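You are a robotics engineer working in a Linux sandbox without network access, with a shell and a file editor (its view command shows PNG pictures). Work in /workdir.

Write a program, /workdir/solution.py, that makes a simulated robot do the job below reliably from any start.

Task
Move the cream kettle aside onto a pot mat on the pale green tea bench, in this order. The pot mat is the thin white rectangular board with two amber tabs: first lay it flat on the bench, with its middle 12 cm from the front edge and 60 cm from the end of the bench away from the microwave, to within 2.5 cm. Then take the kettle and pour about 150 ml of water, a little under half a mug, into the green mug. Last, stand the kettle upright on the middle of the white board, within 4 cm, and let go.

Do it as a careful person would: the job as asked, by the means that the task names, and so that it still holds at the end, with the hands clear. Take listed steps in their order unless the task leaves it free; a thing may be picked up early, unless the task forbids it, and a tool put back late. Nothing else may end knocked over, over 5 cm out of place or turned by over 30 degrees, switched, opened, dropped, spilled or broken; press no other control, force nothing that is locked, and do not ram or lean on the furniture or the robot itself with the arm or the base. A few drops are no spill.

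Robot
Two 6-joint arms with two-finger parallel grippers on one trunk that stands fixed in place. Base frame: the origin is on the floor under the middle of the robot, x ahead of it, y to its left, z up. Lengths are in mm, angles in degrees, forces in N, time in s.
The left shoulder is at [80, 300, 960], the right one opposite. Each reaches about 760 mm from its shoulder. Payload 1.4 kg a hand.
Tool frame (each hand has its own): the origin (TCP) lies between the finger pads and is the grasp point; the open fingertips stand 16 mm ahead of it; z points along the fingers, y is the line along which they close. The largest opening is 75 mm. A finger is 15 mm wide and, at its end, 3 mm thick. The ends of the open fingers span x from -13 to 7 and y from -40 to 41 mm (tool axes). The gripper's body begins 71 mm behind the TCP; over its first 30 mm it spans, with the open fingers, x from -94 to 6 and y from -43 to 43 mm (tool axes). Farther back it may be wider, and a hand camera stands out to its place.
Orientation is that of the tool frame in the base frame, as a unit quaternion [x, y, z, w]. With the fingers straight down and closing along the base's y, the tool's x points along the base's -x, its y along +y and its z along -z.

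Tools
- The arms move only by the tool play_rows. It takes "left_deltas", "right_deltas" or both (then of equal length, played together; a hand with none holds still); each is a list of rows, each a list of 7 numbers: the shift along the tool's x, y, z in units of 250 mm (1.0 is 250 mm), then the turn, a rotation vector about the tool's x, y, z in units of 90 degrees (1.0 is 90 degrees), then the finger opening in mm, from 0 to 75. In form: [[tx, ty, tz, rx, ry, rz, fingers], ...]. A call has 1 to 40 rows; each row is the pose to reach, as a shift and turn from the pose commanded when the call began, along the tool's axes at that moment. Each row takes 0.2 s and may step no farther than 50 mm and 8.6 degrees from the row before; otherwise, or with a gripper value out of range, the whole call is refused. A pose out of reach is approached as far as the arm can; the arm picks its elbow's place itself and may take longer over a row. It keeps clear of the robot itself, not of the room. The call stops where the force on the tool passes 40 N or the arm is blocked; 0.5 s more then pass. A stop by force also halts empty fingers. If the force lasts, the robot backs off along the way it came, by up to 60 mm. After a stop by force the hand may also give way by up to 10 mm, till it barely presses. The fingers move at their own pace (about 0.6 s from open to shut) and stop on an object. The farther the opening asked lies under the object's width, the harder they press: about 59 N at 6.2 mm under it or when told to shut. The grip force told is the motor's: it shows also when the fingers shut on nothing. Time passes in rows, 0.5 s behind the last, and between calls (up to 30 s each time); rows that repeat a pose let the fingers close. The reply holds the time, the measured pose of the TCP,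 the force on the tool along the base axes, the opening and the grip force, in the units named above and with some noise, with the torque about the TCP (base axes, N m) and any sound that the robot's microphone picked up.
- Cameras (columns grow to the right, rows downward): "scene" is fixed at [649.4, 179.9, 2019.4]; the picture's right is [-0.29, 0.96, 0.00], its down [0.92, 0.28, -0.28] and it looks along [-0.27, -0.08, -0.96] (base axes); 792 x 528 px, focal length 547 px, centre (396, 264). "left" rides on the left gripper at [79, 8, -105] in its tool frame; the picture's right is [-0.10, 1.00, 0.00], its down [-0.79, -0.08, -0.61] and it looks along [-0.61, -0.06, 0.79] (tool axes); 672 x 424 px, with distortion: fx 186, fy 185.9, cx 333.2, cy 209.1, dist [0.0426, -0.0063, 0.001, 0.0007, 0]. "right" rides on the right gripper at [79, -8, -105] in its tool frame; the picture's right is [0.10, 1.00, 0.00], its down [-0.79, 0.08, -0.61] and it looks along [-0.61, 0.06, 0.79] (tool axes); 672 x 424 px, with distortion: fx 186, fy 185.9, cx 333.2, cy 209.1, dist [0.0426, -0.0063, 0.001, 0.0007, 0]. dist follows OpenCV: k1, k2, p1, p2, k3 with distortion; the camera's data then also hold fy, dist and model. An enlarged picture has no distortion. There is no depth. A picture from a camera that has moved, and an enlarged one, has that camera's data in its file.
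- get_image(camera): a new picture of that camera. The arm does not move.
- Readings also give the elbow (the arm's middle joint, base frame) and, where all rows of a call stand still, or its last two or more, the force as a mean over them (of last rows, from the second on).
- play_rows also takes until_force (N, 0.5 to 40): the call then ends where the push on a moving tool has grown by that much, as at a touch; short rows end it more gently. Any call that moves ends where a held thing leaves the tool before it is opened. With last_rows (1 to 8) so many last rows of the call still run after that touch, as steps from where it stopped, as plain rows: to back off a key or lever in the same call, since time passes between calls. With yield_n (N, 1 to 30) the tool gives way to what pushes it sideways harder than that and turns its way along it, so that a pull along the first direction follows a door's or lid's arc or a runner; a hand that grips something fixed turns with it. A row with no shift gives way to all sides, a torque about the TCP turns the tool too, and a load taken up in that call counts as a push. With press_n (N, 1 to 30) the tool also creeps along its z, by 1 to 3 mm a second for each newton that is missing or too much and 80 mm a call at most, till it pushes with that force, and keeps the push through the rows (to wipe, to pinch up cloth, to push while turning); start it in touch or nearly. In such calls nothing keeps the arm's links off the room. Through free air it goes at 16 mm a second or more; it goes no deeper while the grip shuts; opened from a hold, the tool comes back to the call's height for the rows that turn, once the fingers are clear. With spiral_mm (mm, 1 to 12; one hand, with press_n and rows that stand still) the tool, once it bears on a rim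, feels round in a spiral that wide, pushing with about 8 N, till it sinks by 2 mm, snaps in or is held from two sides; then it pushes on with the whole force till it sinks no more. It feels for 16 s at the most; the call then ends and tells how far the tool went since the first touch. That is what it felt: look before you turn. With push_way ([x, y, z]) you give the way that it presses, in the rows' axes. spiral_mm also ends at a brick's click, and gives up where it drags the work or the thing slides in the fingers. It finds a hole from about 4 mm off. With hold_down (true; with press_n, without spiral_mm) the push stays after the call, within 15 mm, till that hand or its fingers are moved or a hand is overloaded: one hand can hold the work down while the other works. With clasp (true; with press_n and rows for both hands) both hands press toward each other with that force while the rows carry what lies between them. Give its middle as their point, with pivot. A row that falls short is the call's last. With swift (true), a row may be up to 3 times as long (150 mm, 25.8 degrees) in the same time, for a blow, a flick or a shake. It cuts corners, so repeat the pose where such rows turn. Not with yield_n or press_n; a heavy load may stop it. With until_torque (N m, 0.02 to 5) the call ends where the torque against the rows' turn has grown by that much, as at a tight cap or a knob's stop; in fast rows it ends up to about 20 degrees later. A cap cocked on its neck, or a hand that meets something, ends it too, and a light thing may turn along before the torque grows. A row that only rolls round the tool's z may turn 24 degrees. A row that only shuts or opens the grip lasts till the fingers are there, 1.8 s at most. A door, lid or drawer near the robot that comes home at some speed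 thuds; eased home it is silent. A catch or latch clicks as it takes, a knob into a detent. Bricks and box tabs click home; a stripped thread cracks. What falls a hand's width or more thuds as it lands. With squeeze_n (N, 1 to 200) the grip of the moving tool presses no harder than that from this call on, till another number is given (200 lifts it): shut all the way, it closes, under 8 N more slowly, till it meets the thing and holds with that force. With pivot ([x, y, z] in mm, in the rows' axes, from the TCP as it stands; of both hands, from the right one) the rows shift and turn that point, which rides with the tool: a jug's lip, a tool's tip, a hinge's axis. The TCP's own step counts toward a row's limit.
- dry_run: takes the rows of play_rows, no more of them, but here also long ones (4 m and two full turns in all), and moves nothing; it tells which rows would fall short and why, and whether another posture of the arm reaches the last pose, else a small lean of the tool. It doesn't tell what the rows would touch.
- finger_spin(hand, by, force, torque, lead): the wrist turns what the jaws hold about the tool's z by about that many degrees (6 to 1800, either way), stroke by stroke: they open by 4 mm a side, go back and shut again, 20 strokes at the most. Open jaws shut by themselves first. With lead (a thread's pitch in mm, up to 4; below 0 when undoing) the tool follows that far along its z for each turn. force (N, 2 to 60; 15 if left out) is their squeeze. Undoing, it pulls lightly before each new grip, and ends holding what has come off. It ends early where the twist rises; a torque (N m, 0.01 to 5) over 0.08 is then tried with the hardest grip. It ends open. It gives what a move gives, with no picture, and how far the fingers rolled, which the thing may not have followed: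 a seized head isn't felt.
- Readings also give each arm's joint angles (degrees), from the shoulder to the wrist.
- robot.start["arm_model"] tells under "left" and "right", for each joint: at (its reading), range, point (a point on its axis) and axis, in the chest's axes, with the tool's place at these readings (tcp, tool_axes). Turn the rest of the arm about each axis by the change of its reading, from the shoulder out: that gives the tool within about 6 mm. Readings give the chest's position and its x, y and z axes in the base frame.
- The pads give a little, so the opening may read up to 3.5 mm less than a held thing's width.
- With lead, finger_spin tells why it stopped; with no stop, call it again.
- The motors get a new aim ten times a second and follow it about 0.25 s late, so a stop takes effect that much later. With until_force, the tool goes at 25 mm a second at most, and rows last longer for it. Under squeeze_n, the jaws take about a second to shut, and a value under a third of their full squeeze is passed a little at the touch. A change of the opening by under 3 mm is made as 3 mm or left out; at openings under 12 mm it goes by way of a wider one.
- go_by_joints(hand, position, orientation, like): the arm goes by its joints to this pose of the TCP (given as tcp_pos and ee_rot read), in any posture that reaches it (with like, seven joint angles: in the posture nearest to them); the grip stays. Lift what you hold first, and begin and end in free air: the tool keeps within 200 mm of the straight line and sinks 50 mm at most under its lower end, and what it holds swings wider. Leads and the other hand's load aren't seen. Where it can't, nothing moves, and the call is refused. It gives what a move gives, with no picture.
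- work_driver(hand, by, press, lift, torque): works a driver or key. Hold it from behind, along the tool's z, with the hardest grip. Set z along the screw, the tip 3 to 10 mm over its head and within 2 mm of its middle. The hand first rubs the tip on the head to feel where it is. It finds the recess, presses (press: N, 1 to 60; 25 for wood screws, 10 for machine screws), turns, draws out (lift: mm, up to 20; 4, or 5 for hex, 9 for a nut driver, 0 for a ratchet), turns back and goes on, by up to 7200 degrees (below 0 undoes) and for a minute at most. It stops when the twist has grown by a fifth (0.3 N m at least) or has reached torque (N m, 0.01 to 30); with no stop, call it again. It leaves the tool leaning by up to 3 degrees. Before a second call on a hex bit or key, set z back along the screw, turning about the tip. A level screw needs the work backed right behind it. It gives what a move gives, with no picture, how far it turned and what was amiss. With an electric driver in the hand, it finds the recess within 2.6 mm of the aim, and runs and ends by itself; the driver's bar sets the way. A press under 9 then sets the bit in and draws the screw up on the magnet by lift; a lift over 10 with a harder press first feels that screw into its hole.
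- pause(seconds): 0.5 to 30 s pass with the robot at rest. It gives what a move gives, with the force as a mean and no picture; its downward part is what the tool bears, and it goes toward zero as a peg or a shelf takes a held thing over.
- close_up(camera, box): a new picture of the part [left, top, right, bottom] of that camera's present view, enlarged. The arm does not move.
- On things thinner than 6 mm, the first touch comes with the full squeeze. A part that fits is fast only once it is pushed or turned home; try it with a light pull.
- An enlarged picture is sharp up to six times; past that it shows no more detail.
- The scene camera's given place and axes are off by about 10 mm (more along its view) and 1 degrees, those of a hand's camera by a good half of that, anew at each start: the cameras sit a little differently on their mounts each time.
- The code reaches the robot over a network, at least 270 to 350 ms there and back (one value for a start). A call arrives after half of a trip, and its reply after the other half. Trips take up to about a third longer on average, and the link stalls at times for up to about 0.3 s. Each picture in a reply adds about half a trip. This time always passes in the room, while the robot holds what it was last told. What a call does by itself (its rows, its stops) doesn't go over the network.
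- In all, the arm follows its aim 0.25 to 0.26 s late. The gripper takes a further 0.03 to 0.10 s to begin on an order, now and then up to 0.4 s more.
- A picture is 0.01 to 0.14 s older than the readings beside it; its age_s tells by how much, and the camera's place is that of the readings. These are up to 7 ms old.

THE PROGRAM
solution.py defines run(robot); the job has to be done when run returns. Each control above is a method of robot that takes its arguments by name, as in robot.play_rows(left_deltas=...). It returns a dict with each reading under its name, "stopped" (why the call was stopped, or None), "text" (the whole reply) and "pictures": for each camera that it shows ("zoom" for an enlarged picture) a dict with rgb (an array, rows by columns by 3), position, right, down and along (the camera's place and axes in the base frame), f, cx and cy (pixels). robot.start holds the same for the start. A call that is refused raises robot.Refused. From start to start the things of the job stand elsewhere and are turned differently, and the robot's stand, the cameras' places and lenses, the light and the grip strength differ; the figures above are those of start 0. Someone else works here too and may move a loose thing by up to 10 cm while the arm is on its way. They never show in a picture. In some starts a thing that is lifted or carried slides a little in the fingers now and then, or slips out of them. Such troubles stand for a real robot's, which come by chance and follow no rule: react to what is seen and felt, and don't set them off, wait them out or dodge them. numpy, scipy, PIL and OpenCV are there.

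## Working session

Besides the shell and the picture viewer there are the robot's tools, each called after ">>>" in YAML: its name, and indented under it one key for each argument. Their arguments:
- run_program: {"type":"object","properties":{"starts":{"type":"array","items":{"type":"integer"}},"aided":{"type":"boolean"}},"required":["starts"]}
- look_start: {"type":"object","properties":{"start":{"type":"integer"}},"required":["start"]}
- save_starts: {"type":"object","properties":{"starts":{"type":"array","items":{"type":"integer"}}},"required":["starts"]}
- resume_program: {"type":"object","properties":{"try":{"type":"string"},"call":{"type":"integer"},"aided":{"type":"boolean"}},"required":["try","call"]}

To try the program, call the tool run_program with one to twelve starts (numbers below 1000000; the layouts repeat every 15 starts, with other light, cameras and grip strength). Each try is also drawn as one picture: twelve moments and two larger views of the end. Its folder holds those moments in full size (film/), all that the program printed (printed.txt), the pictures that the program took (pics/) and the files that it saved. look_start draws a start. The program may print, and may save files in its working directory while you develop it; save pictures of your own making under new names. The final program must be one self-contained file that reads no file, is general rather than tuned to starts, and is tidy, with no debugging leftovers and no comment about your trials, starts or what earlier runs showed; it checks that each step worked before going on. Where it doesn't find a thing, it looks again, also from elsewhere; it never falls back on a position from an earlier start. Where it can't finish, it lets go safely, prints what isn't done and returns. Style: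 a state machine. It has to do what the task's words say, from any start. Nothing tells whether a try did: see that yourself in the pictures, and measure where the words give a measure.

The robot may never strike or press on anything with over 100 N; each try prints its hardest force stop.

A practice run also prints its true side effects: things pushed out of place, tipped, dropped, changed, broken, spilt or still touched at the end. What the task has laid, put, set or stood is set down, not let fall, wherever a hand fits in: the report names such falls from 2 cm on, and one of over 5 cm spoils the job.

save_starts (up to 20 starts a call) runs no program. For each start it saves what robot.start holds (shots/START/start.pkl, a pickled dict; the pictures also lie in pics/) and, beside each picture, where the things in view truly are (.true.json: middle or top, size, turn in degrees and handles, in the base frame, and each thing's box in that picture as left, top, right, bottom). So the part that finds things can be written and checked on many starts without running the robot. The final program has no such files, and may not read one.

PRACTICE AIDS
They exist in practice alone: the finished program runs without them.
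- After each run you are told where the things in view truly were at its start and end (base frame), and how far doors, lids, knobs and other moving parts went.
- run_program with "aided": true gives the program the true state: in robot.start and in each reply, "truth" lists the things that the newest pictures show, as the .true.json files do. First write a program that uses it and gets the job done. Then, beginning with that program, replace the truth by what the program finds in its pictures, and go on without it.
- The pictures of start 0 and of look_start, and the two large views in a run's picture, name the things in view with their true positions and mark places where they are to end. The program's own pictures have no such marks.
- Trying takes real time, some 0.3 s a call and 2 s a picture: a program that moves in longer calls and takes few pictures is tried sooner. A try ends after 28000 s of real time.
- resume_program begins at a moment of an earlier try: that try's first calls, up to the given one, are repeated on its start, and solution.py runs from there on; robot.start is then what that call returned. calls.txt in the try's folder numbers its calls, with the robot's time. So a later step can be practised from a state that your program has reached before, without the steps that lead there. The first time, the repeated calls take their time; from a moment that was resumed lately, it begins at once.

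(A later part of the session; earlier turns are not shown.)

```bash
cd /workdir && cat src/f_job.py
```

```text
TOP = 900.0                                            # height of the bench
MAT_GOAL = vec(120, 600, 0)                            # in the bench's frame
LAY, POUR, STAND = "lay the mat", "pour the water", "stand the kettle on the mat"
FULL_WEIGHT, WATER_WEIGHT = 13.5, 1.5
WANTED_LEVEL = Mug.FLOOR + 150e3 / (np.pi * (Mug.BORE + 0.4) ** 2)
LEVEL_PER_DEGREE = 6.0                                 # the rise in the mug for each further degree of tilt
OPENING = 52
HOLD_AXES = tool_axes(-4, 2, -4)                       # of the tool on the handle, in the kettle's frame

# Joint angles of the right arm: out of the way, and looking down on the bench.
AWAY = vec(-20, -11, 94, 79, 100, -50)
LOOKOUTS = vec([54, -11, 94, 79, 131, -110], [46, -11, 90, 79, 131, -100], [54, -11, 90, 79, 112, -110])

# Stances of the kettle at the mug: its tilt, and how far the lip is held back, aside and up.
WAITING = vec(52, 25, 65, 5)
ARRIVING = vec(52, 30, 60, 85)
ARCH = vec(-45, -5, 80)                                # how far long carries bulge, over the mug and clear of the toaster


def stance_pose(mug, bearing, stance):
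    """The kettle's pose at the mug, with the lip as low as the rim and the bench allow."""
    angle, back, aside, up = stance
    height = max(Mug.LINING[1] + 22, 28 + Kettle.LIP[2] * np.cos(np.radians(angle))) + up
    axes = turn(Z, bearing) @ turn(X, -angle)
    return mug + turn(Z, bearing) @ vec(-aside, -back, height) - axes @ Kettle.LIP, axes


def hand_pose(kettle, back=0.0, aside=0.0, up=0.0):
    """The tool's pose at the handle: held back from it, and aside toward the kettle's body."""
    return join(kettle, (Kettle.GRIP + (19 - back) * HOLD_AXES[:, 2] + vec(0, aside, up), HOLD_AXES))


def kettle_balls(pose):
    return pose[0] + vec(*[[x, y, z] for x, y in ((30, 0), (-30, 0), (0, 30), (0, -30)) for z in (35, 100, 170)]) @ pose[1].T


class Job:
    """The state machine. Each state is a method that gives the next state."""

    MOST_VISITS = {"survey": 9, "approach": 5, "line_up": 5, "aim": 40, "gauge": 30, "pour": 18, "lift": 6, "recover": 5, "check": 4}

    def __init__(self, robot):
        self.robot = robot
        self.left, self.right = Arm(robot, "left"), Arm(robot, "right")
        self.eyes = Eyes(robot, (self.left, self.right))
        self.visits = Counter()
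        self.goal = self.mat = self.kettle = self.mug = self.load = None
        self.bearing = self.peak = self.level = 0.0
        self.viewpoint = None
        self.to_do = [LAY, POUR, STAND]

    def run(self):
        state = self.survey
        while state:
            name = state.__name__
            self.visits[name] += 1
            try:
                if self.visits[name] > self.MOST_VISITS.get(name, 9):
                    raise Trouble("it was tried too often")
                state = state()
            except (Trouble, self.robot.Refused) as trouble:
                print(f"Step '{name}' failed: {trouble}.")
                state = None if name == "give_up" else self.remedy(trouble)
        print("Not done: " + "; ".join(self.to_do) + "." if self.to_do else "All done.")

    def remedy(self, trouble):
        if isinstance(trouble, Stopped) and self.load:
            return self.lift
        return self.recover if isinstance(trouble, (Stopped, Lost)) else self.give_up

    def mark(self, step, done):
        self.to_do = [other for other in self.to_do if other != step] + [step] * (not done)

    # The mat

    def survey(self):
        """Measure where the mat lies on the bench."""
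        for lookout in LOOKOUTS:
            self.turn_right_arm(lookout)
            scene, hand = self.eyes.look("scene"), self.eyes.look("right")
            sought = Mat(upright((480, -120, TOP)), (20, 20, 15, 3, 3, 5))
            mat_marks = find_in_all((scene, hand), sought, (200, 360, 0), range(-90, 90, 10))
            if not mat_marks or mat_marks[-1].view is not hand:
                continue
            self.mat = level(mat_marks[0].thing, TOP)
            sightings = [(self.mat, marks) for marks in fuse([(self.mat, marks) for marks in mat_marks])]
            edges = find(hand, Bench(upright((350, -600, TOP)), (20, 20, 3, 1, 1, 3)), (120, 280, 0), range(-4, 5), step=6)
            if edges:
                break
        else:
            raise Trouble("the mat and the bench's end were not seen together")
        bench = level(edges.thing, TOP)
        sightings = [(marks.thing, marks) for marks in fuse(sightings + [(bench, edges)])]
        fuse(sightings + [(bench, snap(scene, copy(bench), (8, 5, 3)))])
        self.eyes.learn("scene", scene)
        self.goal = bench.world(MAT_GOAL)
        laid = norm(self.goal - self.mat.pose[0]) < 10 + 2 * self.visits["slide_mat"]
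        self.mark(LAY, laid)
        if not laid:
            return self.slide_mat
        self.turn_right_arm(AWAY)
        return self.hover if self.load else self.find_mug

    def slide_mat(self):
        """Put the shut fingers on the mat and slide it to its place."""
        arm, axes = self.right, tool_axes(35, 55)
        arm.load_at = 16 * Z

        def tip(place, height):
            return vec(*place[:2], TOP + Mat.THICK + height) - axes @ arm.load_at, axes

        shift = self.goal - self.mat.pose[0]
        shift *= 1 + 8 / norm(shift)                   # what the arm's give takes from it
        start = self.mat.pose[0] - X * np.clip(self.mat.pose[0][0] - self.goal[0] + 80, -20, 15)
        above, miss = arm.solve(tip(start, 70), AWAY)
        if miss > 8 or not arm.swing(above):
            raise Trouble("the right arm does not get to the mat")
        if find(self.eyes.look("right"), Mat(self.mat.pose, (15, 15, 10, 3, 3, 4)), (25, 25, 0), (-5, 0, 5)):
            down = arm.solve_way(fill_in([arm.aim, tip(start, 30)], 20, 5) + fill_in([tip(start, 30), tip(start, 0)], 10, 5))
            press = min(6 + 2 * self.visits["slide_mat"], 14)
            arm.follow(down + down[-1:] * 3, weights=np.r_[np.zeros(len(down)), -press * vec(0.3, 0.7, 1)])
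            end = arm.pose()[0] + shift
            corner = start + (shift * X if shift[0] < 0 else shift * Y)
            arm.go(tip(corner, 0), tip(start + shift, 0), step=14)
            for _ in range(3):
                short = (end - arm.pose()[0]) * (1 - Z)
                if norm(short) < 4:
                    break
                arm.go(moved(arm.aim, short), step=6)
            arm.follow([arm.joints()] * 3, weights=-press * vec(0.7, 0.3, 0))
            arm.go(moved(arm.aim, 50 * Z), step=15)
        return self.survey

    def turn_right_arm(self, q):
        """Bring the right arm to these joint angles. It takes and leaves the viewpoint's shape well out to the right."""
        way = [q]
        if q is self.viewpoint:
            way.insert(0, np.r_[-10, q[1:]])
        elif self.viewpoint is not None:
            way, self.viewpoint = [np.r_[-10, self.viewpoint[1:]], AWAY, q], None
        elif not self.right.opening == 0:
            way.insert(0, AWAY)
        if not self.right.swing(*way, opening=0):
            raise Trouble("the right arm was stopped")

    # Taking the kettle

    def hunt(self, thing, spread, turns=(0,)):
        """Seek a thing with the scene camera, then with the hands' cameras from several places."""
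        for camera, q in (("scene", AWAY), ("left", AWAY), *(("right", q) for q in LOOKOUTS), ("scene", AWAY)):
            self.turn_right_arm(q)
            marks = find(self.eyes.look(camera), thing, spread, turns, step=6)
            if marks:
                self.turn_right_arm(AWAY)
                return marks
        return None

    def find_kettle(self):
        """Find the kettle, and hold the open hand before its handle: at a new place with each try."""
        marks = self.hunt(Kettle(upright((580, 120, TOP + 12)), (20, 20, 4, 0.7, 0.7, 5)), (200, 280, 0), range(-45, 46, 9))
        if not marks:
            raise Trouble("the kettle was not found")
        self.kettle = upright(marks.thing.pose[0], yaw(marks.thing.pose[1]))
        tries = (self.visits["find_kettle"] - 1) % 3
        far = hand_pose(self.kettle, 200 - 20 * tries, 25, 20 + 15 * tries)
        way = []
        if self.left.aim[1][2, 2] < -0.7:
            way = [(vec(330, 260, 1080), tool_axes(-10, 65)), (vec(420, far[0][1] + 70, 1130), tool_axes(-20, 30))]
        self.move(*way, far, opening=OPENING)
        return self.find_mug if self.mug is None else self.approach

    def find_mug(self):
        """Find the mug. The left arm may hide it, so there is another try once that arm has gone to the kettle."""
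        marks = self.hunt(Mug(upright((480, 280, TOP)), (20, 20, 12, 1, 1, 0)), (200, 280, 0))
        if marks:
            self.mug = level(marks.thing, TOP).pose[0]
        elif self.kettle:
            raise Trouble("the mug was not found")
        return self.approach if self.kettle else self.find_kettle

    def move(self, *poses, **options):
        if not self.left.go(*poses, **options):
            raise Stopped("the left arm was stopped")

    def see_kettle(self, spread):
        """Bring the kettle's pose up to date with the left hand's camera. Tells whether it was there."""
        marks = find(self.eyes.look("left"), Kettle(self.kettle, (15, 15, 15, 3, 3, 3)), np.full(3, spread), tries=8)
        if marks:
            self.kettle = marks.thing.pose
        return marks is not None

    def approach(self):
        """Bring the fingers round the handle in stages, with a look after each."""
        for spread, back, aside in ((40, 110, 15), (15, 50, 10), (10, 0, 6)):
            if not self.see_kettle(spread):
                self.move(hand_pose(self.kettle, 200, 25, 20))
                return self.find_kettle
            self.move(hand_pose(self.kettle, back, aside), step=14)
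            self.left.settle(within=3 + back / 25)
        return self.grip

    def grip(self):
        """Shut the fingers, and see that they hold the handle."""
        self.left.hold(5, opening=0)
        if not 15 < self.left.read("finger_gap") < 28 or not self.see_kettle(10):
            self.let_go()
            return self.find_kettle
        self.load = Load(self.left, self.kettle)
        return self.lift

    def carry(self, poses, weights=None):
        """Move the kettle through these poses, one a row."""
        arm = self.left
        arrived = arm.follow(arm.solve_way([self.load.tool_for(pose) for pose in poses]), weights)
        if arm.read("finger_gap") < 12 or "left the tool" in (arm.reply["stopped"] or ""):
            raise Lost("the kettle slipped out")
        if not arrived:
            raise Stopped("the left arm was stopped with the kettle")

    def carry_to(self, *poses):
        self.carry(fill_in([self.load.aim(), *poses], 16, 3))

    def arch(self, start, end, rows):
        """Poses of the kettle on a long carry. The joints turn evenly, which keeps the elbow from swinging out."""
        first, last = (self.left.solve(self.load.tool_for(pose), self.left.q)[0] for pose in (start, end))
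        return [moved(self.load.kettle_at(self.left.chain(first + share * (last - first))[0]), np.sin(np.pi * share) * ARCH)
                for share in np.arange(1, rows + 1) / rows]

    def lift(self):
        """Take up the weight, lift the kettle straight off, and bring it to the mug without a halt where the arm sags most."""
        self.turn_right_arm(AWAY)
        self.choose_bearing()
        place, axes = start = self.load.pose()
        off, over, clear = ((place + shift, turn(Z, angle) @ axes) for shift, angle in ((40 * Z, -4), (68 * Z, -10), (95 * Z - 10 * X, -16)))
        way = [start] * 3 + fill_in([start, off], 5.1, 5) + fill_in([off, over, clear], 15, 5) + self.arch(clear, self.at_mug(ARRIVING), 24)
        self.carry(way, np.minimum(self.weight(), self.left.weight + 2 * np.arange(1, len(way) + 1)))
        return self.line_up if POUR in self.to_do else self.bring_back

    def weight(self):
        return FULL_WEIGHT - WATER_WEIGHT * (POUR not in self.to_do)

    # Pouring

    def at_mug(self, stance):
        return stance_pose(self.mug, self.bearing, stance)

    def joints_at_mug(self, stance):
        q = vec(0, -20, 120, 0, 40, 60)
        return self.left.solve(self.load.tool_for(self.at_mug(stance)), q)[0]

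    def choose_bearing(self):
        """Pour toward the bearing at which the wrist is nearly straight, where the load bends it least."""
        for self.bearing in range(-20, -90, -2):
            if self.joints_at_mug(WAITING)[4] < 22:
                break

    def choose_viewpoint(self):
        """Joint angles of the right arm from which its camera sees into the mug, clear of the kettle and the left arm."""
        stances = ARRIVING, WAITING, (62, 5, 0, 0), (92, 5, 0, 0)
        obstacles = np.vstack([part for stance in stances
                               for part in (kettle_balls(self.at_mug(stance)), self.left.balls(self.joints_at_mug(stance)))])
        sights = np.r_[[self.mug + 65 * Z], kettle_balls(self.at_mug(WAITING))[[1, 2, 8]]]
        on_hand = join(undo(self.right.pose()), self.eyes.look("right").pose)

        def cost(q):
            balls, camera = self.right.balls(q), join(self.right.chain(q)[0], on_hand)
            rays = (sights - camera[0]) @ camera[1]
            u, v = rays[:, :2].T / np.maximum(rays[:, 2], 1)
            unseen = np.maximum(0, np.abs(u) - (1.25, 1.4, 1.4, 1.4)) + np.maximum(0, np.abs(v) - 0.8)
            behind_fingers = np.clip(np.minimum(np.minimum(0.35 + 0.85 * v, 0.75) - np.abs(u - 0.05), v + 0.2), 0, 1)
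            x, y, z = turn(Z, -self.bearing) @ (camera[0] - self.mug - Mug.LINING[1] * Z)
            steep, aside = np.degrees([np.arctan2(z, np.hypot(x, y)), np.arctan2(x, -y)])
            too_near = max(0, 150 - cdist(balls, obstacles).min()) + max(0, TOP + 270 - balls[4:, 2].min())
            return too_near + 60 * np.sum(unseen + behind_fingers) - min(steep, 58) - 0.25 * min(aside, 80) + 0.01 * norm((x, y, z))

        bounds = (10, 90), (0, 100), (20, 120), (-80, 80), (15, 165), (-110, 110)
        return differential_evolution(cost, bounds, popsize=10, maxiter=60, seed=self.visits["line_up"], polish=False).x

    def raised(self):
        """The kettle's pose, brought straight up to the height of its high stance at the mug."""
        start = self.load.aim()
        return moved(start, (self.at_mug(ARRIVING)[0] - start[0]) * Z)

    def line_up(self):
        """Hold the kettle high beside the mug, and bring the right hand's camera over them."""
        self.turn_right_arm(AWAY)
        self.choose_bearing()
        self.carry_to(self.raised(), self.at_mug(ARRIVING))
        self.left.settle(within=6)
        self.viewpoint = self.choose_viewpoint()
        self.turn_right_arm(self.viewpoint)
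        self.eyes.look("right")
        return self.aim

    def see_load(self, views, others=()):
        """Correct the held kettle's pose by these views, jointly with sightings of other things in them."""
        kettle = Kettle(self.load.pose(), (20, 20, 20, 4, 4, 4))
        kettle_marks = find_in_all(views, kettle, (36, 36, 24))
        if kettle_marks:
            fuse([(kettle, marks) for marks in kettle_marks] + list(others))
            self.load.correct(kettle.pose)
        return kettle_marks

    def aim(self):
        """See the kettle and the mug together, and bring the kettle to wait beside the mug."""
        before = self.load.pose()
        middles = self.mug + 30 * Z, before[0] + before[1] @ Kettle.MIDDLE
        views = [self.eyes.zoom(camera, middles, 140) for camera in ("scene", "right")]
        for view in views:
            view.screens.append(Kettle(before, np.zeros(6)))
        sought = Mug(upright(self.mug), (20, 20, 12, 2, 2, 0))
        mug_marks = find_in_all(views, sought, (120, 120, 0))
        if not mug_marks:
            return self.line_up
        for view in views:
            view.screens.pop()
        mug = level(mug_marks[0].thing, TOP)
        kettle_marks = self.see_load(views, [(mug, marks) for marks in mug_marks])
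        strayed, self.mug = norm(mug.pose[0] - self.mug), mug.pose[0]
        if self.peak:
            self.peak += tilt(self.load.pose()[1]) - tilt(before[1])
        if strayed > 40 or not {marks.view for marks in mug_marks} & {marks.view for marks in kettle_marks}:
            return self.line_up
        distance, angle = apart(self.load.aim(), self.at_mug(WAITING))
        if distance > 15 or angle > 5:
            self.carry_to(self.at_mug(WAITING))
            return self.aim
        return self.gauge

    def gauge(self):
        """Read the level in the mug."""
        lines = []
        for camera in ("right", "scene"):
            view = self.eyes.zoom(camera, self.mug + 60 * Z, 75)
            view.screens.append(Kettle(self.load.pose(), np.zeros(6)))
            marks = find(view, Mug(upright(self.mug), (25, 25, 25, 3, 3, 0)), (40, 40, 0))
            steps = water_line(view, marks.thing) if marks else np.full(len(Mug.LEVELS), np.nan)
            if np.isfinite(steps[np.abs(Mug.LEVELS - WANTED_LEVEL + 3) < 12]).all():
                lines.append(Mug.LEVELS[np.nanargmax(steps)] if np.nanmax(steps) > 0.04 else 0.0)
                if lines[-1]:
                    break
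        if not lines or max(lines) < self.level - 5:
            return self.line_up
        self.level = max(lines)
        if self.level < WANTED_LEVEL - 2.5:
            return self.pour
        self.mark(POUR, True)
        return self.bring_back

    def pour(self):
        """Tip the kettle over the mug for a moment, a little farther than the last time."""
        self.peak = self.peak + np.clip(0.85 * (WANTED_LEVEL - self.level) / LEVEL_PER_DEGREE - 0.15, 0, 3.5) if self.peak else 63.0
        if self.peak > 102:
            raise Trouble("no more water comes")
        angles = np.maximum(self.peak - vec(9, 9, 0, 0, 14, 14), WAITING[0])
        keys = np.array([WAITING, *[(angle, 5, 0, 0) for angle in angles], WAITING])
        rows = np.cumsum([0, 7, 1, 5, 8, 3, 1, 7])
        stances = np.array([np.interp(np.arange(rows[-1] + 1), rows, column) for column in keys.T]).T
        self.carry([self.at_mug(stance) for stance in stances])
        return self.aim

    # Setting down

    def bring_back(self):
        """Take the right arm away, and see that the mat is still in its place."""
        self.turn_right_arm(AWAY)
        if self.mat_shift(self.eyes.look("scene")) < 15 and LAY not in self.to_do:
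            return self.hover
        self.carry_to(self.raised())
        return self.survey

    def mat_shift(self, view, kettle=None):
        """How far from its last place the view shows the mat. NaN where it does not show it."""
        view.screens.append(Kettle(kettle or self.load.pose(), np.zeros(6)))
        sought = Mat(self.mat.pose, (15, 15, 0, 0, 0, 4))
        found = [find(view, sought, (spread, spread, 0), turns, step=6) for spread, turns in ((12, (0,)), (120, (-10, 0, 10)))]
        best = max(filter(None, found), key=Marks.quality, default=None)
        view.screens.pop()
        return norm(best.thing.pose[0] - self.mat.pose[0]) if best else np.nan

    def hover(self):
        """Hold the kettle upright just over the mat, and look at the two."""
        way = fill_in([self.load.aim(), self.raised()], 18, 3)
        way += self.arch(way[-1], upright(self.mat.pose[0] + vec(-35, 0, 60)), 30)
        self.carry(way, np.linspace(self.left.weight, self.weight(), len(way)))
        view = self.eyes.zoom("scene", self.mat.pose[0] + 100 * Z, 210)
        kettle = Kettle(self.load.pose(), (20, 20, 5, 4, 4, 4))
        marks = find(view, kettle, (36, 36, 0), step=6) or find(self.eyes.look("right"), kettle, (36, 36, 24), step=6)
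        if marks:
            self.load.correct(marks.thing.pose)
        if self.mat_shift(view) > 15:
            self.mark(LAY, False)
            return self.lift
        return self.set_down

    def set_down(self):
        """Lower the kettle, hand its weight over to the mat, and let go."""
        weight, place = self.left.weight, upright(self.mat.pose[0] - 4 * X, -10)
        way = fill_in([self.load.aim(), moved(place, 32 * Z)], 8, 2) + fill_in([moved(place, 32 * Z), place], 5, 2)
        with suppress(Stopped):
            self.carry(way + way[-1:] * 12, np.r_[np.full(len(way), weight), np.linspace(weight, 0, 12)])
        if abs(self.load.pose()[0][2] - TOP) > 40:
            raise Stopped("the kettle does not rest on the mat")
        self.let_go()
        return self.check

    def let_go(self):
        """Relax the arm where it is, open the fingers and draw them off the handle."""
        arm, self.load = self.left, None
        arm.trim = np.zeros(6)
        arm.follow([arm.joints()] * 3, np.zeros(3))
        place, axes = arm.pose()
        place = place + 5 * axes[:, 1]
        arm.go((place, axes), opening=OPENING, rest=4)
        self.move((place - 70 * axes[:, 2], axes), (place - 130 * axes[:, 2] + 40 * Z, axes), step=14)

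    def check(self):
        """See that the kettle stands upright on the middle of the mat, and the mat in its place."""
        marks = self.hunt(Kettle(upright(self.mat.pose[0] + Mat.THICK * Z, -10), (20, 20, 4, 2, 2, 5)), (120, 120, 0), range(-30, 31, 10))
        if not marks:
            return self.find_kettle
        kettle = marks.thing.pose
        self.mark(LAY, not self.mat_shift(self.eyes.frames["scene"], kettle) > 15)
        self.mark(STAND, norm((kettle[0] - self.mat.pose[0])[:2]) < 32 and tilt(kettle[1]) < 8)
        return self.find_kettle if self.to_do else None

    # Mishaps

    def recover(self):
        """The kettle has slipped out, or the hand has met something: back off and begin anew."""
        self.let_go()
        return self.find_kettle if POUR in self.to_do else self.check

    def give_up(self):
        """Stand the kettle down if it is in the air, and take the hands away."""
        self.turn_right_arm(AWAY)
        if self.load and self.left.weight:
            self.hover()
            self.set_down()
        elif self.load:
            self.let_go()


def run(robot):
    Job(robot).run()
```

```bash
cd /workdir && cat src/c_view.py src/e_eyes.py
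```

```text
# Colour contrasts: weights on log red, green and blue that are higher inside an outline.
ANY = vec(0, 0, 0)
DARK = vec(-1, -1, -1) / 3
GREEN = vec(-0.5, 1, -0.5)
WHITE = -DARK - GREEN
AMBER = vec(0.7, 0, -0.7)
BLUE = vec(-0.8, -0.2, 1)


class Placed:
    """Something whose pose is guessed, to within the doubt (mm along and degrees about x, y, z)."""

    MIDDLE = np.zeros(3)
    LEAST_QUALITY = 0.47

    def __init__(self, pose, doubt):
        self.pose = self.guess = pose
        self.doubt = np.array(doubt, float)

    def local(self, points):
        return (points - self.pose[0]) @ self.pose[1]

    def world(self, points):
        return points @ self.pose[1].T + self.pose[0]

    def strayed(self):
        return np.r_[self.pose[0] - self.guess[0], rotvec(self.pose[1] @ self.guess[1].T)]

    def shift(self, change):
        self.pose = self.pose[0] + change[:3], from_rotvec(change[3:]) @ self.pose[1]


class View(Placed):
    """A picture with its camera, and the solids that may hide things from it."""

    def __init__(self, picture, doubt, screens=()):
        axes = Rotation.from_matrix(np.c_[picture["right"], picture["down"], picture["along"]]).as_matrix()
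        super().__init__((np.array(picture["position"], float), axes), np.repeat(doubt, 3))
        self.tone = np.log(picture["rgb"].astype(np.float32) + 15)
        self.size = np.array(self.tone.shape[1::-1])
        self.focal = vec(picture["f"], picture.get("fy", picture["f"]))
        self.centre = vec(picture["cx"], picture["cy"]) - 0.5
        self.lens = np.array(picture.get("dist", np.zeros(5)), float)
        self.screens, self.soft = list(screens), {}

    def project(self, points):
        p = self.local(points)
        depth = np.maximum(p[..., 2], 1e-3)
        x, y = np.clip(p[..., 0] / depth, -2.2, 2.2), np.clip(p[..., 1] / depth, -2.2, 2.2)
        k1, k2, p1, p2, _ = self.lens
        r2 = np.minimum(x * x + y * y, 5)
        radial = 1 + k1 * r2 + k2 * r2 * r2
        bent = [x * radial + 2 * p1 * x * y + p2 * (r2 + 2 * x * x), y * radial + 2 * p2 * x * y + p1 * (r2 + 2 * y * y)]
        return np.where(p[..., 2:] > 20, np.stack(bent, -1) * self.focal + self.centre, -1e4)

    def inside(self, pixels, border=3):
        return np.all((pixels >= border) & (pixels < self.size - border), axis=-1)

    def slope(self, points):
        """Pixels moved for each mm that the points move along x, y and z."""
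        return np.stack([self.project(points + axis) for axis in (X, Y, Z)], -1) - self.project(points)[..., None]

    def hidden(self, points, thing):
        """Which of the points lie behind a screen or behind the thing itself."""
        hidden = np.zeros(len(points), bool)
        for solid in self.screens + [thing] * isinstance(thing, (Kettle, Mug)):
            starts = solid.local(points)
            rays = solid.local(self.pose[0]) - starts
            length = np.linalg.norm(rays, axis=1, keepdims=True)
            nearest = ((solid.MIDDLE - starts) * rays).sum(axis=1, keepdims=True) / length
            shares = np.clip(nearest + np.arange(-140, 141, 5), 3, length - 20) / length
            hidden |= solid.holds(starts[:, None] + shares[..., None] * rays[:, None]).any(axis=1)
        return hidden

    def trace(self, thing):
        """The part of the thing's outline in sight: points, pixels, outward normals, pixels a mm, contrasts."""
        points, along, outward, contrast = thing.outline(thing.local(self.pose[0]))
        places = thing.world(points)
        pixels, slope = self.project(places), self.slope(places) @ thing.pose[1]
        tangent = np.einsum("nij,nj->ni", slope, along)
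        normals = tangent[:, ::-1] * [1, -1] / (np.linalg.norm(tangent, axis=1, keepdims=True) + 1e-9)
        normals *= np.sign(np.einsum("ni,nij,nj->n", normals, slope, outward))[:, None]
        scale = np.linalg.norm(np.einsum("ni,nij->nj", normals, slope), axis=1)
        seen = self.inside(pixels) & (np.linalg.norm(tangent, axis=1) > 0.25 * scale) & (scale > 0)
        seen[seen] = ~self.hidden(places[seen], thing)
        return points[seen], pixels[seen], normals[seen], scale[seen], contrast[seen]

    def marks(self, thing, reach):
        """Where the picture has an edge within that many mm of each point of the thing's outline."""
        points, pixels, normals, scale, contrast = self.trace(thing)
        if len(points) < 20:
            return None
        pitch = np.maximum(0.5, scale * reach / 16)[:, None]
        offsets = np.arange(-22, 23) * pitch
        across = pixels[:, None] + offsets[..., None] * normals[:, None]
        aside = (normals[:, ::-1] * [1, -1] * np.maximum(1, 0.8 * scale)[:, None])[:, None]
        profile = np.mean([sample(self.tone, across + k * aside) for k in (-1.5, -0.5, 0.5, 1.5)], axis=0)
        rise = edge_height(-4.5 * ndimage.gaussian_filter1d(profile, 1.5, axis=1, order=1), contrast[:, None])
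        width = np.maximum(2, scale * reach)[:, None]
        merit = np.sqrt(np.maximum(rise, 0)) * np.maximum(0, 1 - 0.5 * (offsets / width) ** 2)
        crest = np.c_[np.zeros((len(rise), 1), bool), (rise[:, 1:-1] >= rise[:, :-2]) & (rise[:, 1:-1] > rise[:, 2:])]
        best = np.argmax(merit[:, :-1] * crest, axis=1)
        rows = np.arange(len(best))
        before, top, after = (rise[rows, best + k] for k in (-1, 0, 1))
        found = offsets[rows, best] + pitch[:, 0] * np.clip((before - after) / (2 * (before - 2 * top + after) - 1e-9), -0.5, 0.5)
        trust = np.where(best > 0, top ** 2 / (top ** 2 + 0.07 ** 2), 0)
        return Marks(self, thing, points, pixels + found[:, None] * normals, normals, np.maximum(0.5, 0.6 * scale), trust)

    def softened(self, sigma):
        if sigma not in self.soft:
            self.soft[sigma] = cv2.GaussianBlur(self.tone, (0, 0), sigma)
        return self.soft[sigma]

    def likely_shifts(self, thing, shifts, blur):
        """For each shift of the thing, how well its outline lies on the picture's edges."""
        points, _, normals, scale, contrast = self.trace(thing)
        if len(points) < 20:
            return np.zeros(len(shifts))
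        keep = slice(None, None, len(points) // 90 + 1)
        sigma = max(1.0, np.round(2 * blur * np.median(scale)) / 2)
        soft, reach = self.softened(sigma), sigma * normals[keep]
        pixels = self.project(thing.world(points[keep]) + shifts[:, None])
        across = sample(soft, pixels - reach) - sample(soft, pixels + reach)
        along = sample(soft, pixels - reach[:, ::-1] * [1, -1]) - sample(soft, pixels + reach[:, ::-1] * [1, -1])
        rise = edge_height(across, contrast[keep])
        merit = rise / (np.abs(rise) + 2 * np.abs(edge_height(along, contrast[keep])) + 0.08)
        return (merit * self.inside(pixels)).mean(axis=1) * len(points) / (len(points) + 20)


def sample(image, pixels):
    return cv2.remap(image, pixels.astype(np.float32), None, cv2.INTER_LINEAR, borderMode=cv2.BORDER_REPLICATE)


def edge_height(step, contrast):
    return np.where(contrast.any(axis=-1), (step * contrast).sum(axis=-1), np.linalg.norm(step, axis=-1) / 2)


@dataclass
class Marks:
    """Edge points of a picture that belong to points of a thing."""

    view: View
    thing: Placed
    points: np.ndarray
    pixels: np.ndarray
    normals: np.ndarray
    noise: np.ndarray
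    trust: np.ndarray

    def misses(self):
        return ((self.view.project(self.thing.world(self.points)) - self.pixels) * self.normals).sum(axis=1) / self.noise

    def agreement(self):
        return self.trust / (1 + (self.misses() / 2.5) ** 4)

    def quality(self):
        return self.agreement().sum() / (len(self.points) + 20)


def adjust(all_marks, movers, slack):
    """One least-squares step of the movers toward the marks. Misses far beyond the slack count little."""
    doubts = np.concatenate([mover.doubt for mover in movers])
    matrix = np.eye(len(doubts))
    pull = np.concatenate([mover.strayed() for mover in movers]) / (doubts + 1e-9) * (doubts > 0)
    for marks in all_marks:
        places, misses = marks.thing.world(marks.points), marks.misses()
        slope = np.einsum("ni,nij->nj", marks.normals, marks.view.slope(places)) / marks.noise[:, None]
        J = np.hstack([((mover is marks.thing) - (mover is marks.view))
                       * np.c_[slope, np.radians(np.cross(places - mover.pose[0], slope))] for mover in movers]) * doubts
        weights = 0.3 * marks.trust / (1 + (misses / slack) ** 2) ** 2
        matrix += (J.T * weights) @ J
        pull += (J.T * weights) @ misses
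    for mover, change in zip(movers, (-np.linalg.solve(matrix, pull) * doubts).reshape(-1, 6)):
        mover.shift(change)


def snap(view, thing, reaches=(12, 9, 6, 4, 3, 3)):
    """Draw the thing onto the picture's edges. Gives the last marks."""
    marks = None
    for reach in reaches:
        marks = view.marks(thing, reach)
        if marks is None:
            return None
        for _ in range(2):
            adjust([marks], [thing], slack=reach)
    return marks


def lattice(spread, step):
    """Offsets that fill the spread along x, y and z, at most a step apart."""
    counts = np.ceil(np.maximum(spread, 0) / step).astype(int)
    return np.stack(np.meshgrid(*[step * np.arange(-n, n + 1.0) for n in counts]), -1).reshape(-1, 3)


def find(view, thing, spread, turns=(0,), step=5, tries=5):
    """Seek a copy of the thing within that spread and those turns of its pose. Gives its marks, or None."""
    thing, (place, axes) = copy(thing), thing.pose
    near, leads = lattice(np.minimum(spread, 40), step), []
    for cell in lattice(np.subtract(spread, 40), 80):
        for degrees in turns:
            thing.pose = place + cell, turn(Z, degrees) @ axes
            leads.append(np.c_[place + cell + near, np.full(len(near), degrees), view.likely_shifts(thing, near, 0.7 * step)])
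    leads, found = np.vstack(leads), []
    for _ in range(tries):
        lead = leads[leads[:, 4].argmax()].copy()
        leads[np.linalg.norm(leads[:, :4] - lead[:4], axis=1) < 2.2 * step, 4] = -1
        thing = copy(thing)
        thing.pose = thing.guess = lead[:3], turn(Z, lead[3]) @ axes
        found.append(snap(view, thing))
    best = max(filter(None, found), key=Marks.quality, default=None)
    return best if best and best.quality() > thing.LEAST_QUALITY else None


def fuse(sightings):
    """Move things and cameras till all the sightings, pairs of a thing and marks of it, agree. Gives new marks."""
    all_marks = [replace(marks, thing=thing, trust=marks.agreement()) for thing, marks in sightings if marks]
    movers = list({id(mover): mover for marks in all_marks for mover in (marks.thing, marks.view)}.values())
    for slack in (1e3, 1e3, 1e3, 10):
        adjust(all_marks, movers, slack)
    all_marks = [marks.view.marks(marks.thing, 3) or marks for marks in all_marks]
    for slack in (3, 3):
        adjust(all_marks, movers, slack)
    return all_marks


def find_in_all(views, thing, spread, turns=(0,)):
    """Marks of the thing from each view that shows it. The first find narrows the search."""
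    found = []
    for view in views:
        marks = find(view, thing, spread, turns, step=6)
        if marks:
            found.append(marks)
            thing, spread, turns = marks.thing, np.minimum(spread, 60), (0,) if len(turns) == 1 else (-5, 0, 5)
    return found


def level(thing, height):
    """The same thing standing level at that height, free to slide and turn."""
    return type(thing)(upright((*thing.pose[0][:2], height), yaw(thing.pose[1])), (60, 60, 0, 0, 0, 10))
class Eyes:
    """The three cameras. Each hand's camera is set right by the look of its own fingers."""

    DOUBT = {"scene": (10, 1), "left": (6, 3), "right": (6, 3)}

    def __init__(self, robot, arms):
        self.robot, self.arms = robot, arms
        self.mounts = {"scene": upright((0, 0, 0))}
        for arm, gripper in zip(arms, self.grippers()):
            view = View(robot.start["pictures"][arm.side], (5, 0.6))
            for reach in (8, 6, 4, 3, 3):
                marks = view.marks(gripper, reach)
                for _ in range(2):
                    adjust([marks], [view], slack=reach)
            self.mounts[arm.side] = join(undo(view.guess), view.pose)
        self.frames = {"scene": self.view("scene", robot.start["pictures"]["scene"])}

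    def grippers(self):
        return [Gripper(arm.pose(), arm.read("finger_gap")) for arm in self.arms]

    def view(self, camera, picture):
        view = View(picture, self.DOUBT[camera], self.grippers())
        view.pose = view.guess = join(view.pose, self.mounts[camera])
        return view

    def learn(self, camera, view):
        """Keep the correction that fitting has made to this view."""
        self.mounts[camera] = join(self.mounts[camera], join(undo(view.guess), view.pose))

    def look(self, camera):
        self.frames[camera] = self.view(camera, self.robot.get_image(camera=camera)["pictures"][camera])
        return self.frames[camera]

    def zoom(self, camera, middles, radius):
        """An enlarged view of balls round these points. The camera has not moved since its last look."""
        frame = self.frames[camera]
        pixels = frame.project(np.reshape(middles, (-1, 1, 3)) + radius * np.r_[frame.pose[1].T, -frame.pose[1].T]).reshape(-1, 2)
        low, high = np.clip([pixels.min(axis=0), pixels.max(axis=0)], 0, frame.size)
        size = frame.size * np.clip(np.max((high - low) / frame.size), 1 / 6, 1)
        corner = np.clip((low + high - size) / 2, 0, frame.size - size)
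        box = np.r_[corner, corner + size].astype(int).tolist()
        return self.view(camera, self.robot.close_up(camera=camera, box=box)["pictures"]["zoom"])


class Load:
    """The kettle in a hand: how it sits there, and how far the hand truly lies off its readings."""

    def __init__(self, arm, seen):
        self.arm, self.seat = arm, join(undo(arm.pose()), seen)
        self.offset, self.skew = np.zeros(3), np.eye(3)
        standing = turn(Z, yaw(seen[1]))
        self.correct((arm.pose()[0] + standing @ seen[1].T @ (seen[0] - arm.pose()[0]), standing))
        arm.load_at = self.seat[0] + self.seat[1] @ Kettle.HEAVY

    def kettle_at(self, tool):
        return join((tool[0] + self.offset, tool[1] @ self.skew), self.seat)

    def tool_for(self, kettle):
        place, axes = join(kettle, undo(self.seat))
        return place - self.offset, axes @ self.skew.T

    def correct(self, seen):
        place, axes = join(seen, undo(self.seat))
        self.offset, self.skew = place - self.arm.pose()[0], self.arm.pose()[1].T @ axes

    def pose(self):
        return self.kettle_at(self.arm.pose())

    def aim(self):
        return self.kettle_at(self.arm.aim)
```

```bash
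cd /workdir && cat src/d_things.py dbg.py build.py tmp/ed.py
```

```text
def strokes(*parts):
    """Join parts of an outline: points, directions along and outward, and the contrast."""
    return [np.vstack([np.broadcast_to(part[i], np.shape(part[0])) for part in parts]) for i in range(4)]


def ring(radius, height, contrast, outward=(1, 0), count=40):
    """A level circle. Outward is given as its parts away from the axis and upward."""
    angles = np.arange(count) * 2 * np.pi / count
    spokes = np.c_[np.cos(angles), np.sin(angles), np.zeros(count)]
    return radius * spokes + height * Z, np.cross(Z, spokes), outward[0] * spokes + outward[1] * Z, contrast


def only(part, keep):
    return [np.broadcast_to(values, part[0].shape)[keep] for values in part]


def line(start, end, outward, contrast, count):
    return np.linspace(start, end, 2 * count + 1)[1::2], (end - start) / norm(end - start), outward, contrast


def frame(middle, first, second, contrast, spacing):
    """A rectangle with these half sides."""
    return [line(middle + s * a - b, middle + s * a + b, s * a / norm(a), contrast, max(1, int(2 * norm(b) / spacing)))
            for a, b in ((first, second), (second, first)) for s in (-1, 1)]


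def flanks(eye, profile, contrast, count):
    """The two sides of a turned body, given as heights and radii, as the eye sees them."""
    heights = np.linspace(profile[0][0], profile[0][-1], 2 * count + 1)[1::2]
    radii = np.interp(heights, *profile)
    taper = np.interp(heights + 0.5, *profile) - np.interp(heights - 0.5, *profile)
    cosine = (radii + taper * (eye[2] - heights)) / norm(eye[:2])
    parts = []
    for side in (-1, 1):
        angles = np.arctan2(eye[1], eye[0]) + side * np.arccos(np.clip(cosine, -1, 1))
        spokes = np.c_[np.cos(angles), np.sin(angles), np.zeros(count)]
        part = radii[:, None] * spokes + heights[:, None] * Z, taper[:, None] * spokes + Z, spokes, contrast
        parts.append(only(part, np.abs(cosine) < 0.9))
    return parts


def within_turned(points, profile):
    return np.hypot(points[..., 0], points[..., 1]) < np.interp(points[..., 2], *profile, left=0, right=0) - 1.5


class Kettle(Placed):
    """Origin in the middle of its foot, y toward the spout."""

    HEIGHTS = vec(13, 100, 190)
    RADII = vec(79.3, 69.3, 58.9)
    FOOT = vec(78.2, 15.0, 77.8, 0.4)                  # radius and height of its upper and its lower edge
    LID = vec(58.2, 197.7, 58.5, 195.0)                # the same for the lid
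    HANDLE = vec([-76, 34.5], [-110, 44.2], [-120.8, 52.7], [-127.2, 67.2], [-121.6, 157.7], [-113.5, 172], [-98.4, 179.8], [-66, 177.2])
    TUBE = vec(10.8)
    GAUGE = vec(77.3, 33.7, 65.8, 143.8, 12.2, 168.2)  # radius and height of its ends, half its width, bearing
    SPOUT = vec(21.4, 55.0, 194.8, 6.1, 74.5, 193.5)
    SWITCH = vec(113.0, 22.0, 14.0, 11.0, 209.5)       # radius and height of its middle, half its sides, bearing
    LIP = vec(0, 78, 194)
    GRIP = vec(0, -125, 116)
    HEAVY = vec(0, 0, 60)
    MIDDLE = vec(0, 0, 100)

    def outline(self, eye):
        lid, shoulder = ring(*self.LID[:2], DARK), ring(*self.LID[2:4], DARK, (1, -1))
        foot, sole = ring(*self.FOOT[:2], DARK, (-1, 1)), ring(*self.FOOT[2:], DARK, (1, -1))
        near, round_ = lid[0][:, :2] @ eye[:2] > 0, lid[0][:, 1] < 40
        from_above = eye[2] > self.LID[1] + 30
        parts = [*flanks(eye, (self.HEIGHTS, self.RADII), ANY, 18), only(foot, near), only(sole, near),
                 only(lid, round_ & ~near & from_above), only(shoulder, round_ & near)]
        front = heading(self.GAUGE[5])
        if eye @ front > max(90, 0.25 * norm(eye)):
            low, high = self.GAUGE[0] * front + self.GAUGE[1] * Z, self.GAUGE[2] * front + self.GAUGE[3] * Z
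            parts += frame((low + high) / 2, (high - low) / 2, self.GAUGE[4] * np.cross(Z, front), DARK, 7)
        if from_above:
            parts += [line(self.SPOUT[:3] * [s, 1, 1], self.SPOUT[3:] * [s, 1, 1], s * X + Y, ANY, 4) for s in (-1, 1)]
            out = heading(self.SWITCH[4])
            parts += frame(self.SWITCH[0] * out + self.SWITCH[1] * Z, self.SWITCH[2] * out, self.SWITCH[3] * np.cross(Z, out), DARK, 6)[1:]
        path = np.c_[np.zeros(len(self.HANDLE)), self.HANDLE]
        for start, end, count in zip(path, path[1:], (5, 3, 3, 12, 2, 2, 4)):
            points, along, _, _ = line(start, end, X, DARK, count)
            sight = np.cross(np.cross(along, eye - points), along)
            distance = np.maximum(np.linalg.norm(sight, axis=1, keepdims=True), self.TUBE + 1)
            sight, sine = sight / distance, self.TUBE / distance
            aside = np.cross(along, sight) * np.sqrt(1 - sine ** 2)
            parts += [(points + self.TUBE * (s * aside + sine * sight), along, s * aside, DARK) for s in (-1, 1)]
        return strokes(*parts)

    def holds(self, points):
        return within_turned(points, ([0, *self.HEIGHTS, 198], [77, *self.RADII, 60]))


class Mug(Placed):
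    """Origin in the middle of its foot."""

    HEIGHTS = vec(8, 50, 92)
    RADII = vec(37.3, 38.0, 39.0)
    LINING = vec(37.6, 95.0)                           # radius and height of the white lining's edge
    RIM = vec(39.0, 94.0)
    SOLE = vec(36.5, 1.9)
    MIDDLE = vec(0, 0, 50)
    BORE, FLOOR = 33.8, 5.5
    LEVELS = np.arange(1, 92, 0.5)
    LEAST_QUALITY = 0.33

    def outline(self, eye):
        rim, sole = ring(*self.RIM, 2 * GREEN, count=32), ring(*self.SOLE, 2 * GREEN, count=32)
        facing = rim[0][:, :2] @ eye[:2] / self.RIM[0] - self.RIM[0]
        return strokes(ring(*self.LINING, -2 * GREEN, count=32), only(rim, facing < 0), only(sole, facing > 40),
                       *flanks(eye, (self.HEIGHTS, self.RADII), 2 * GREEN, 10))

    def holds(self, points):
        return within_turned(points, ([4, 92], [35, 37]))


class Mat(Placed):
    """Origin in the middle of its underside, y along its length."""

    HALF = vec(75.0, 100.0)
    TAB = vec(61.5, 10.0, 14.5)                        # where the tabs' middles are, and their half sides
    THICK = 4.0
    MIDDLE = vec(0, 0, 2)

    def outline(self, eye):
        top = self.THICK * Z
        tabs = [part for s in (-1, 1) for part in frame(top + s * self.TAB[0] * X, self.TAB[1] * X, self.TAB[2] * Y, AMBER, 5)]
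        return strokes(*frame(top, self.HALF[0] * X, self.HALF[1] * Y, WHITE, 8), *tabs)


class Bench(Placed):
    """Origin at the corner of its top between the front edge and the end away from the microwave."""

    SLAB = vec(30.0)

    def outline(self, eye):
        below = -self.SLAB * Z * (eye[0] < 0)
        return strokes(line(below, below + 1000 * Y, -X, 3 * GREEN, 80), line(0 * X, 520 * X, -Y, 3 * GREEN, 60))


class Gripper(Placed):
    """In the tool's frame. Its outline is that of the fingers in their own hand's camera."""

    INNER = vec([-6.3, 14], [-18.5, 0.4], [-44, -38.7])                          # x and z on a finger's inner face
    OUTER = vec([5.6, 2.6, 13], [6.1, 6.8, -12.4], [8.2, 21.3, -52.7], [9.3, 20.6, -66])     # y counted from that face
    MIDDLE = vec(-40, 0, -100)

    def __init__(self, pose, gap):
        super().__init__(pose, np.zeros(6))
        self.gap = float(gap)

    def outline(self, eye):
        parts = []
        for side in (-1, 1):
            inner = np.insert(self.INNER, 1, 0, axis=1)
            for path, outward in ((inner, -Y - X), (self.OUTER, Y)):
                path = (path + self.gap / 2 * Y) * [1, side, 1]
                parts += [line(a, b, outward * [1, side, 1], DARK, 7) for a, b in zip(path, path[1:])]
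        return strokes(*parts)

    def holds(self, points):
        x, y, z = points[..., 0], np.abs(points[..., 1]), points[..., 2]
        root = (20 - z) / 88
        fingers = (root > 0) & (root < 1) & (np.abs(y - self.gap / 2 - 13 * root) < 5 + 13 * root) & (x < 10) & (x > -14 - 65 * root)
        body = (z <= -66) & (z > -115) & (y < 45) & (x < 6) & (x > -96)
        wrist = (z <= -115) & (z > -240) & (np.hypot(x + 44, y) < 36)
        return fingers | body | wrist


def water_line(view, mug):
    """For each height in the mug, how much bluer its far wall is just below it than just above; NaN where out of sight."""
    eye = mug.local(view.pose[0])
    angles = np.arctan2(eye[1], eye[0]) + np.radians(np.linspace(120, 240, 41))
    wall = Mug.BORE * np.c_[np.cos(angles), np.sin(angles), 0 * angles] + Mug.LEVELS[:, None, None] * Z
    mouth = wall + (eye - wall) * (Mug.LINING[1] - wall[..., 2:]) / (eye[2] - wall[..., 2:])
    pixels = view.project(mug.world(wall))
    seen = (np.hypot(mouth[..., 0], mouth[..., 1]) < Mug.BORE + 0.5) & view.inside(pixels)
    seen[seen] = ~view.hidden(mug.world(wall[seen]), None)
    blue = np.where(seen, sample(view.softened(1.0), pixels) @ BLUE, np.nan)
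    below = sum(np.roll(blue, k, axis=0) for k in (1, 2, 3, 4, 5, 6))
    steps = (below - np.roll(below, -7, axis=0)) / 6
    steps[:6] = steps[-6:] = np.nan
    return np.array([np.nanmedian(row) if np.isfinite(row).sum() >= 10 else np.nan for row in steps])
# development wrapper: logs each state with the truth beside it
import sys; sys.path.insert(0,'/workdir')
from dev import things,true_mug,true_k,extra,quiet_end
import pickle,time,traceback
np.set_printoptions(precision=1,suppress=True,linewidth=220)
LOG=[]; FINDS=[]
class Spy:
    def __init__(s,r): s.r=r; s.start=r.start; s.Refused=r.Refused; s.truth=r.start.get('truth',[]); s.t=0; s.n=0; s.seen=set()
    def __getattr__(s,name):
        def call(**k):
            r=getattr(s.r,name)(**k); s.n+=1
            if r.get('truth'): s.truth=r['truth']
            s.t=r.get('time_s',s.t)
            e=[l for l in (extra(r) or []) if name=='play_rows' and not l.startswith('stops so far')]
            if e: print('   >>',s.n,s.t,e)
            return r
        return call
_find=find
def find(view,thing,*a,**k):
    q=type(thing).LEAST_QUALITY; thing.LEAST_QUALITY=-1; t=time.process_time()
    m=_find(view,thing,*a,**k); del thing.LEAST_QUALITY
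    if m: del m.thing.LEAST_QUALITY
    ok=m is not None and m.quality()>q
    FINDS.append(f"{type(thing).__name__}@{getattr(view,'tag','')}:"+(f"{m.quality():.2f}/{len(m.points)}" if m else '--')+('' if ok else '!'))
    return m if ok else None
_view=Eyes.view
def view(self,camera,picture):
    v=_view(self,camera,picture); v.tag=f"{camera[0]}{getattr(self.robot,'n',0)}"; return v
Eyes.view=view
_wl=water_line
def water_line(v,m):
    w=_wl(v,m); ok=np.isfinite(w)
    FINDS.append(f"W {Mug.LEVELS[np.nanargmax(w)]}:{np.nanmax(w):.3f} seen {Mug.LEVELS[ok].min()}" if ok.any() else 'W blind'); return w
def facts(j,name):
    T=things({'truth':j.robot.truth}); o=[]
    try:
        if name in('survey','slide_mat','check') and 'place mat blank' in T:
            m=T['place mat blank']; by=T['tea bench']['top'][1]
            o.append(f"mat true {(np.array(m['centre'])-[450,by-150,902])[:2]} yaw {m['yaw']}")
        if name=='survey': o.append(f"est {(j.mat.pose[0]-j.goal)[:2]}")
        if name=='check' and T: K,Rk=true_k({'truth':j.robot.truth}); o.append(f"kettle-mat {K-m['centre']} tilt {tilt(Rk):.1f}")
        if name in('find_mug','aim') and 'mug' in T: o.append(f"mug err {(j.mug-true_mug(T))[:2]}")
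        if name in('find_kettle','approach','grip') and T:
            K,Rk=true_k({'truth':j.robot.truth}); o.append(f"K {K} est-true {j.kettle[0]-K} {rotvec(j.kettle[1]@Rk.T)} tcp-in-K {Rk.T@(j.left.pose()[0]-K)} gap {j.left.read('finger_gap')}")
        if j.load and name!='grip' and T:
            K,Rk=true_k({'truth':j.robot.truth}); P=j.load.pose()
            if name in('aim','pour','lift','line_up'):
                lip=lambda k,m: turn(Z,-j.bearing)@(k[0]+k[1]@Kettle.LIP-m)
                o.append(f"lip true {lip((K,Rk),true_mug(T))} est {lip(P,j.mug+95*Z)} tilt {tilt(Rk):.1f} rot err {Rk.T@rotvec(P[1]@Rk.T)}")
            elif name!='gauge': o.append(f"K {K} tilt {tilt(Rk):.1f} est-true {P[0]-K} {rotvec(P[1]@Rk.T)}")
    except KeyError as e: o.append(f'no {e}')
    if j.load and name in('grip','lift','hover','bring_back') and T: o.append(seat(j))
    if j.load and name not in('aim','gauge'): o.append(f"trk {j.left.pose()[0]-j.left.aim[0]} lead {norm(j.left.pose()[0]-j.left.command[0]):.0f} gap {j.left.read('finger_gap')}")
    if name=='line_up': o.append(f'bearing {j.bearing} view {j.viewpoint}')
    if name=='gauge': o.append(f'level {j.level}')
    if name=='pour': o.append(f'peak {j.peak:.1f}')
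    return ' '.join(o)
SNAPS={}
ARM_KEYS='command aim q drag trim opening weight load_at'.split()
def save_state(j,name):
    import copy as cp
    SNAPS[j.robot.n]=cp.deepcopy(dict(name=name,arms=[{k:getattr(a,k) for k in ARM_KEYS} for a in (j.left,j.right)],mounts=j.eyes.mounts,mat=j.mat and j.mat.pose,
        load=j.load and {k:v for k,v in vars(j.load).items() if k!='arm'},job={k:v for k,v in vars(j).items() if k not in('robot','left','right','eyes','mat','load')}))
    pickle.dump(SNAPS,open('states.pkl','wb'))
def restore(robot,run,call):
    s=pickle.load(open(f'/workdir/runs/{run}/states.pkl','rb'))[call]
    def init(self,robot,arms): self.robot,self.arms,self.mounts,self.frames=robot,arms,s['mounts'],{}
    Eyes.__init__=init; j=Job(Spy(robot)); vars(j).update(s['job'])
    for a,d in zip((j.left,j.right),s['arms']): vars(a).update(d)
    if s['mat']: j.mat=Mat(s['mat'],(60,60,0,0,0,10))
    if s['load']: j.load=Load.__new__(Load); vars(j.load).update(s['load'],arm=j.left)
    j.visits[s['name']]-=1
    return j,s['name']
def seat(j):
    K,Rk=true_k({'truth':j.robot.truth}); p,R=j.left.pose(); return f"seat {Rk.T@(p-K)} {rotvec(Rk.T@R@HOLD_AXES.T)} grip {j.left.read('grip_force')}"
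def wrap(name):
    f=getattr(Job,name)
    def g(self):
        save_state(self,name)
        try: return f(self)
        except Exception as e:
            if not isinstance(e,Trouble): traceback.print_exc(file=sys.stdout)
            raise
        finally:
            print(f"{self.robot.n} {self.robot.t} [{name}]",facts(self,name),*FINDS); FINDS.clear()
    g.__name__=name; setattr(Job,name,g)
for n in STATES: wrap(n)
def run(robot):
    j=Job(Spy(robot)); j.run()
    print('\n'*2+' '*1500)
    print('END',j.robot.t,'level',j.level,'peak',round(j.peak,1),'todo',j.to_do,{k:v for k,v in j.visits.items() if v>1})
import glob,sys,re
src='\n\n\n'.join(open(f).read().strip('\n') for f in sorted(glob.glob('/workdir/src/*.py')))+'\n'
if 'dbg' in sys.argv:
    states=sorted(set(re.findall(r'self\.(\w+)(?![\w(.\[])',' '.join(l for l in open('/workdir/src/f_job.py') if re.match(r'\s*(return|state =) ',l))))&set(re.findall(r'def (\w+)\(self\):',open('/workdir/src/f_job.py').read())))
    src+=f'\nSTATES={states}\n'+open('/workdir/dbg.py').read(); print(states)
open('/workdir/solution.py','w').write(src)
import re
def sub(path,a,b,n=1):
    s=open(path).read(); assert s.count(a)>=1,(path,a); open(path,'w').write(s.replace(a,b) if n==0 else s.replace(a,b,n))
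def method(path,name,new):
    s=open(path).read(); m=re.search(r'    def '+name+r'\(self.*?(?=\n\n    def |\n\n    # |\n\n\n|\Z)',s,re.S); assert m,name
    open(path,'w').write(s[:m.start()]+new.strip('\n')+s[m.end():])
G,A,V,T,E,J=[f'/workdir/src/{n}.py' for n in('a_geom','b_arm','c_view','d_things','e_eyes','f_job')]
```

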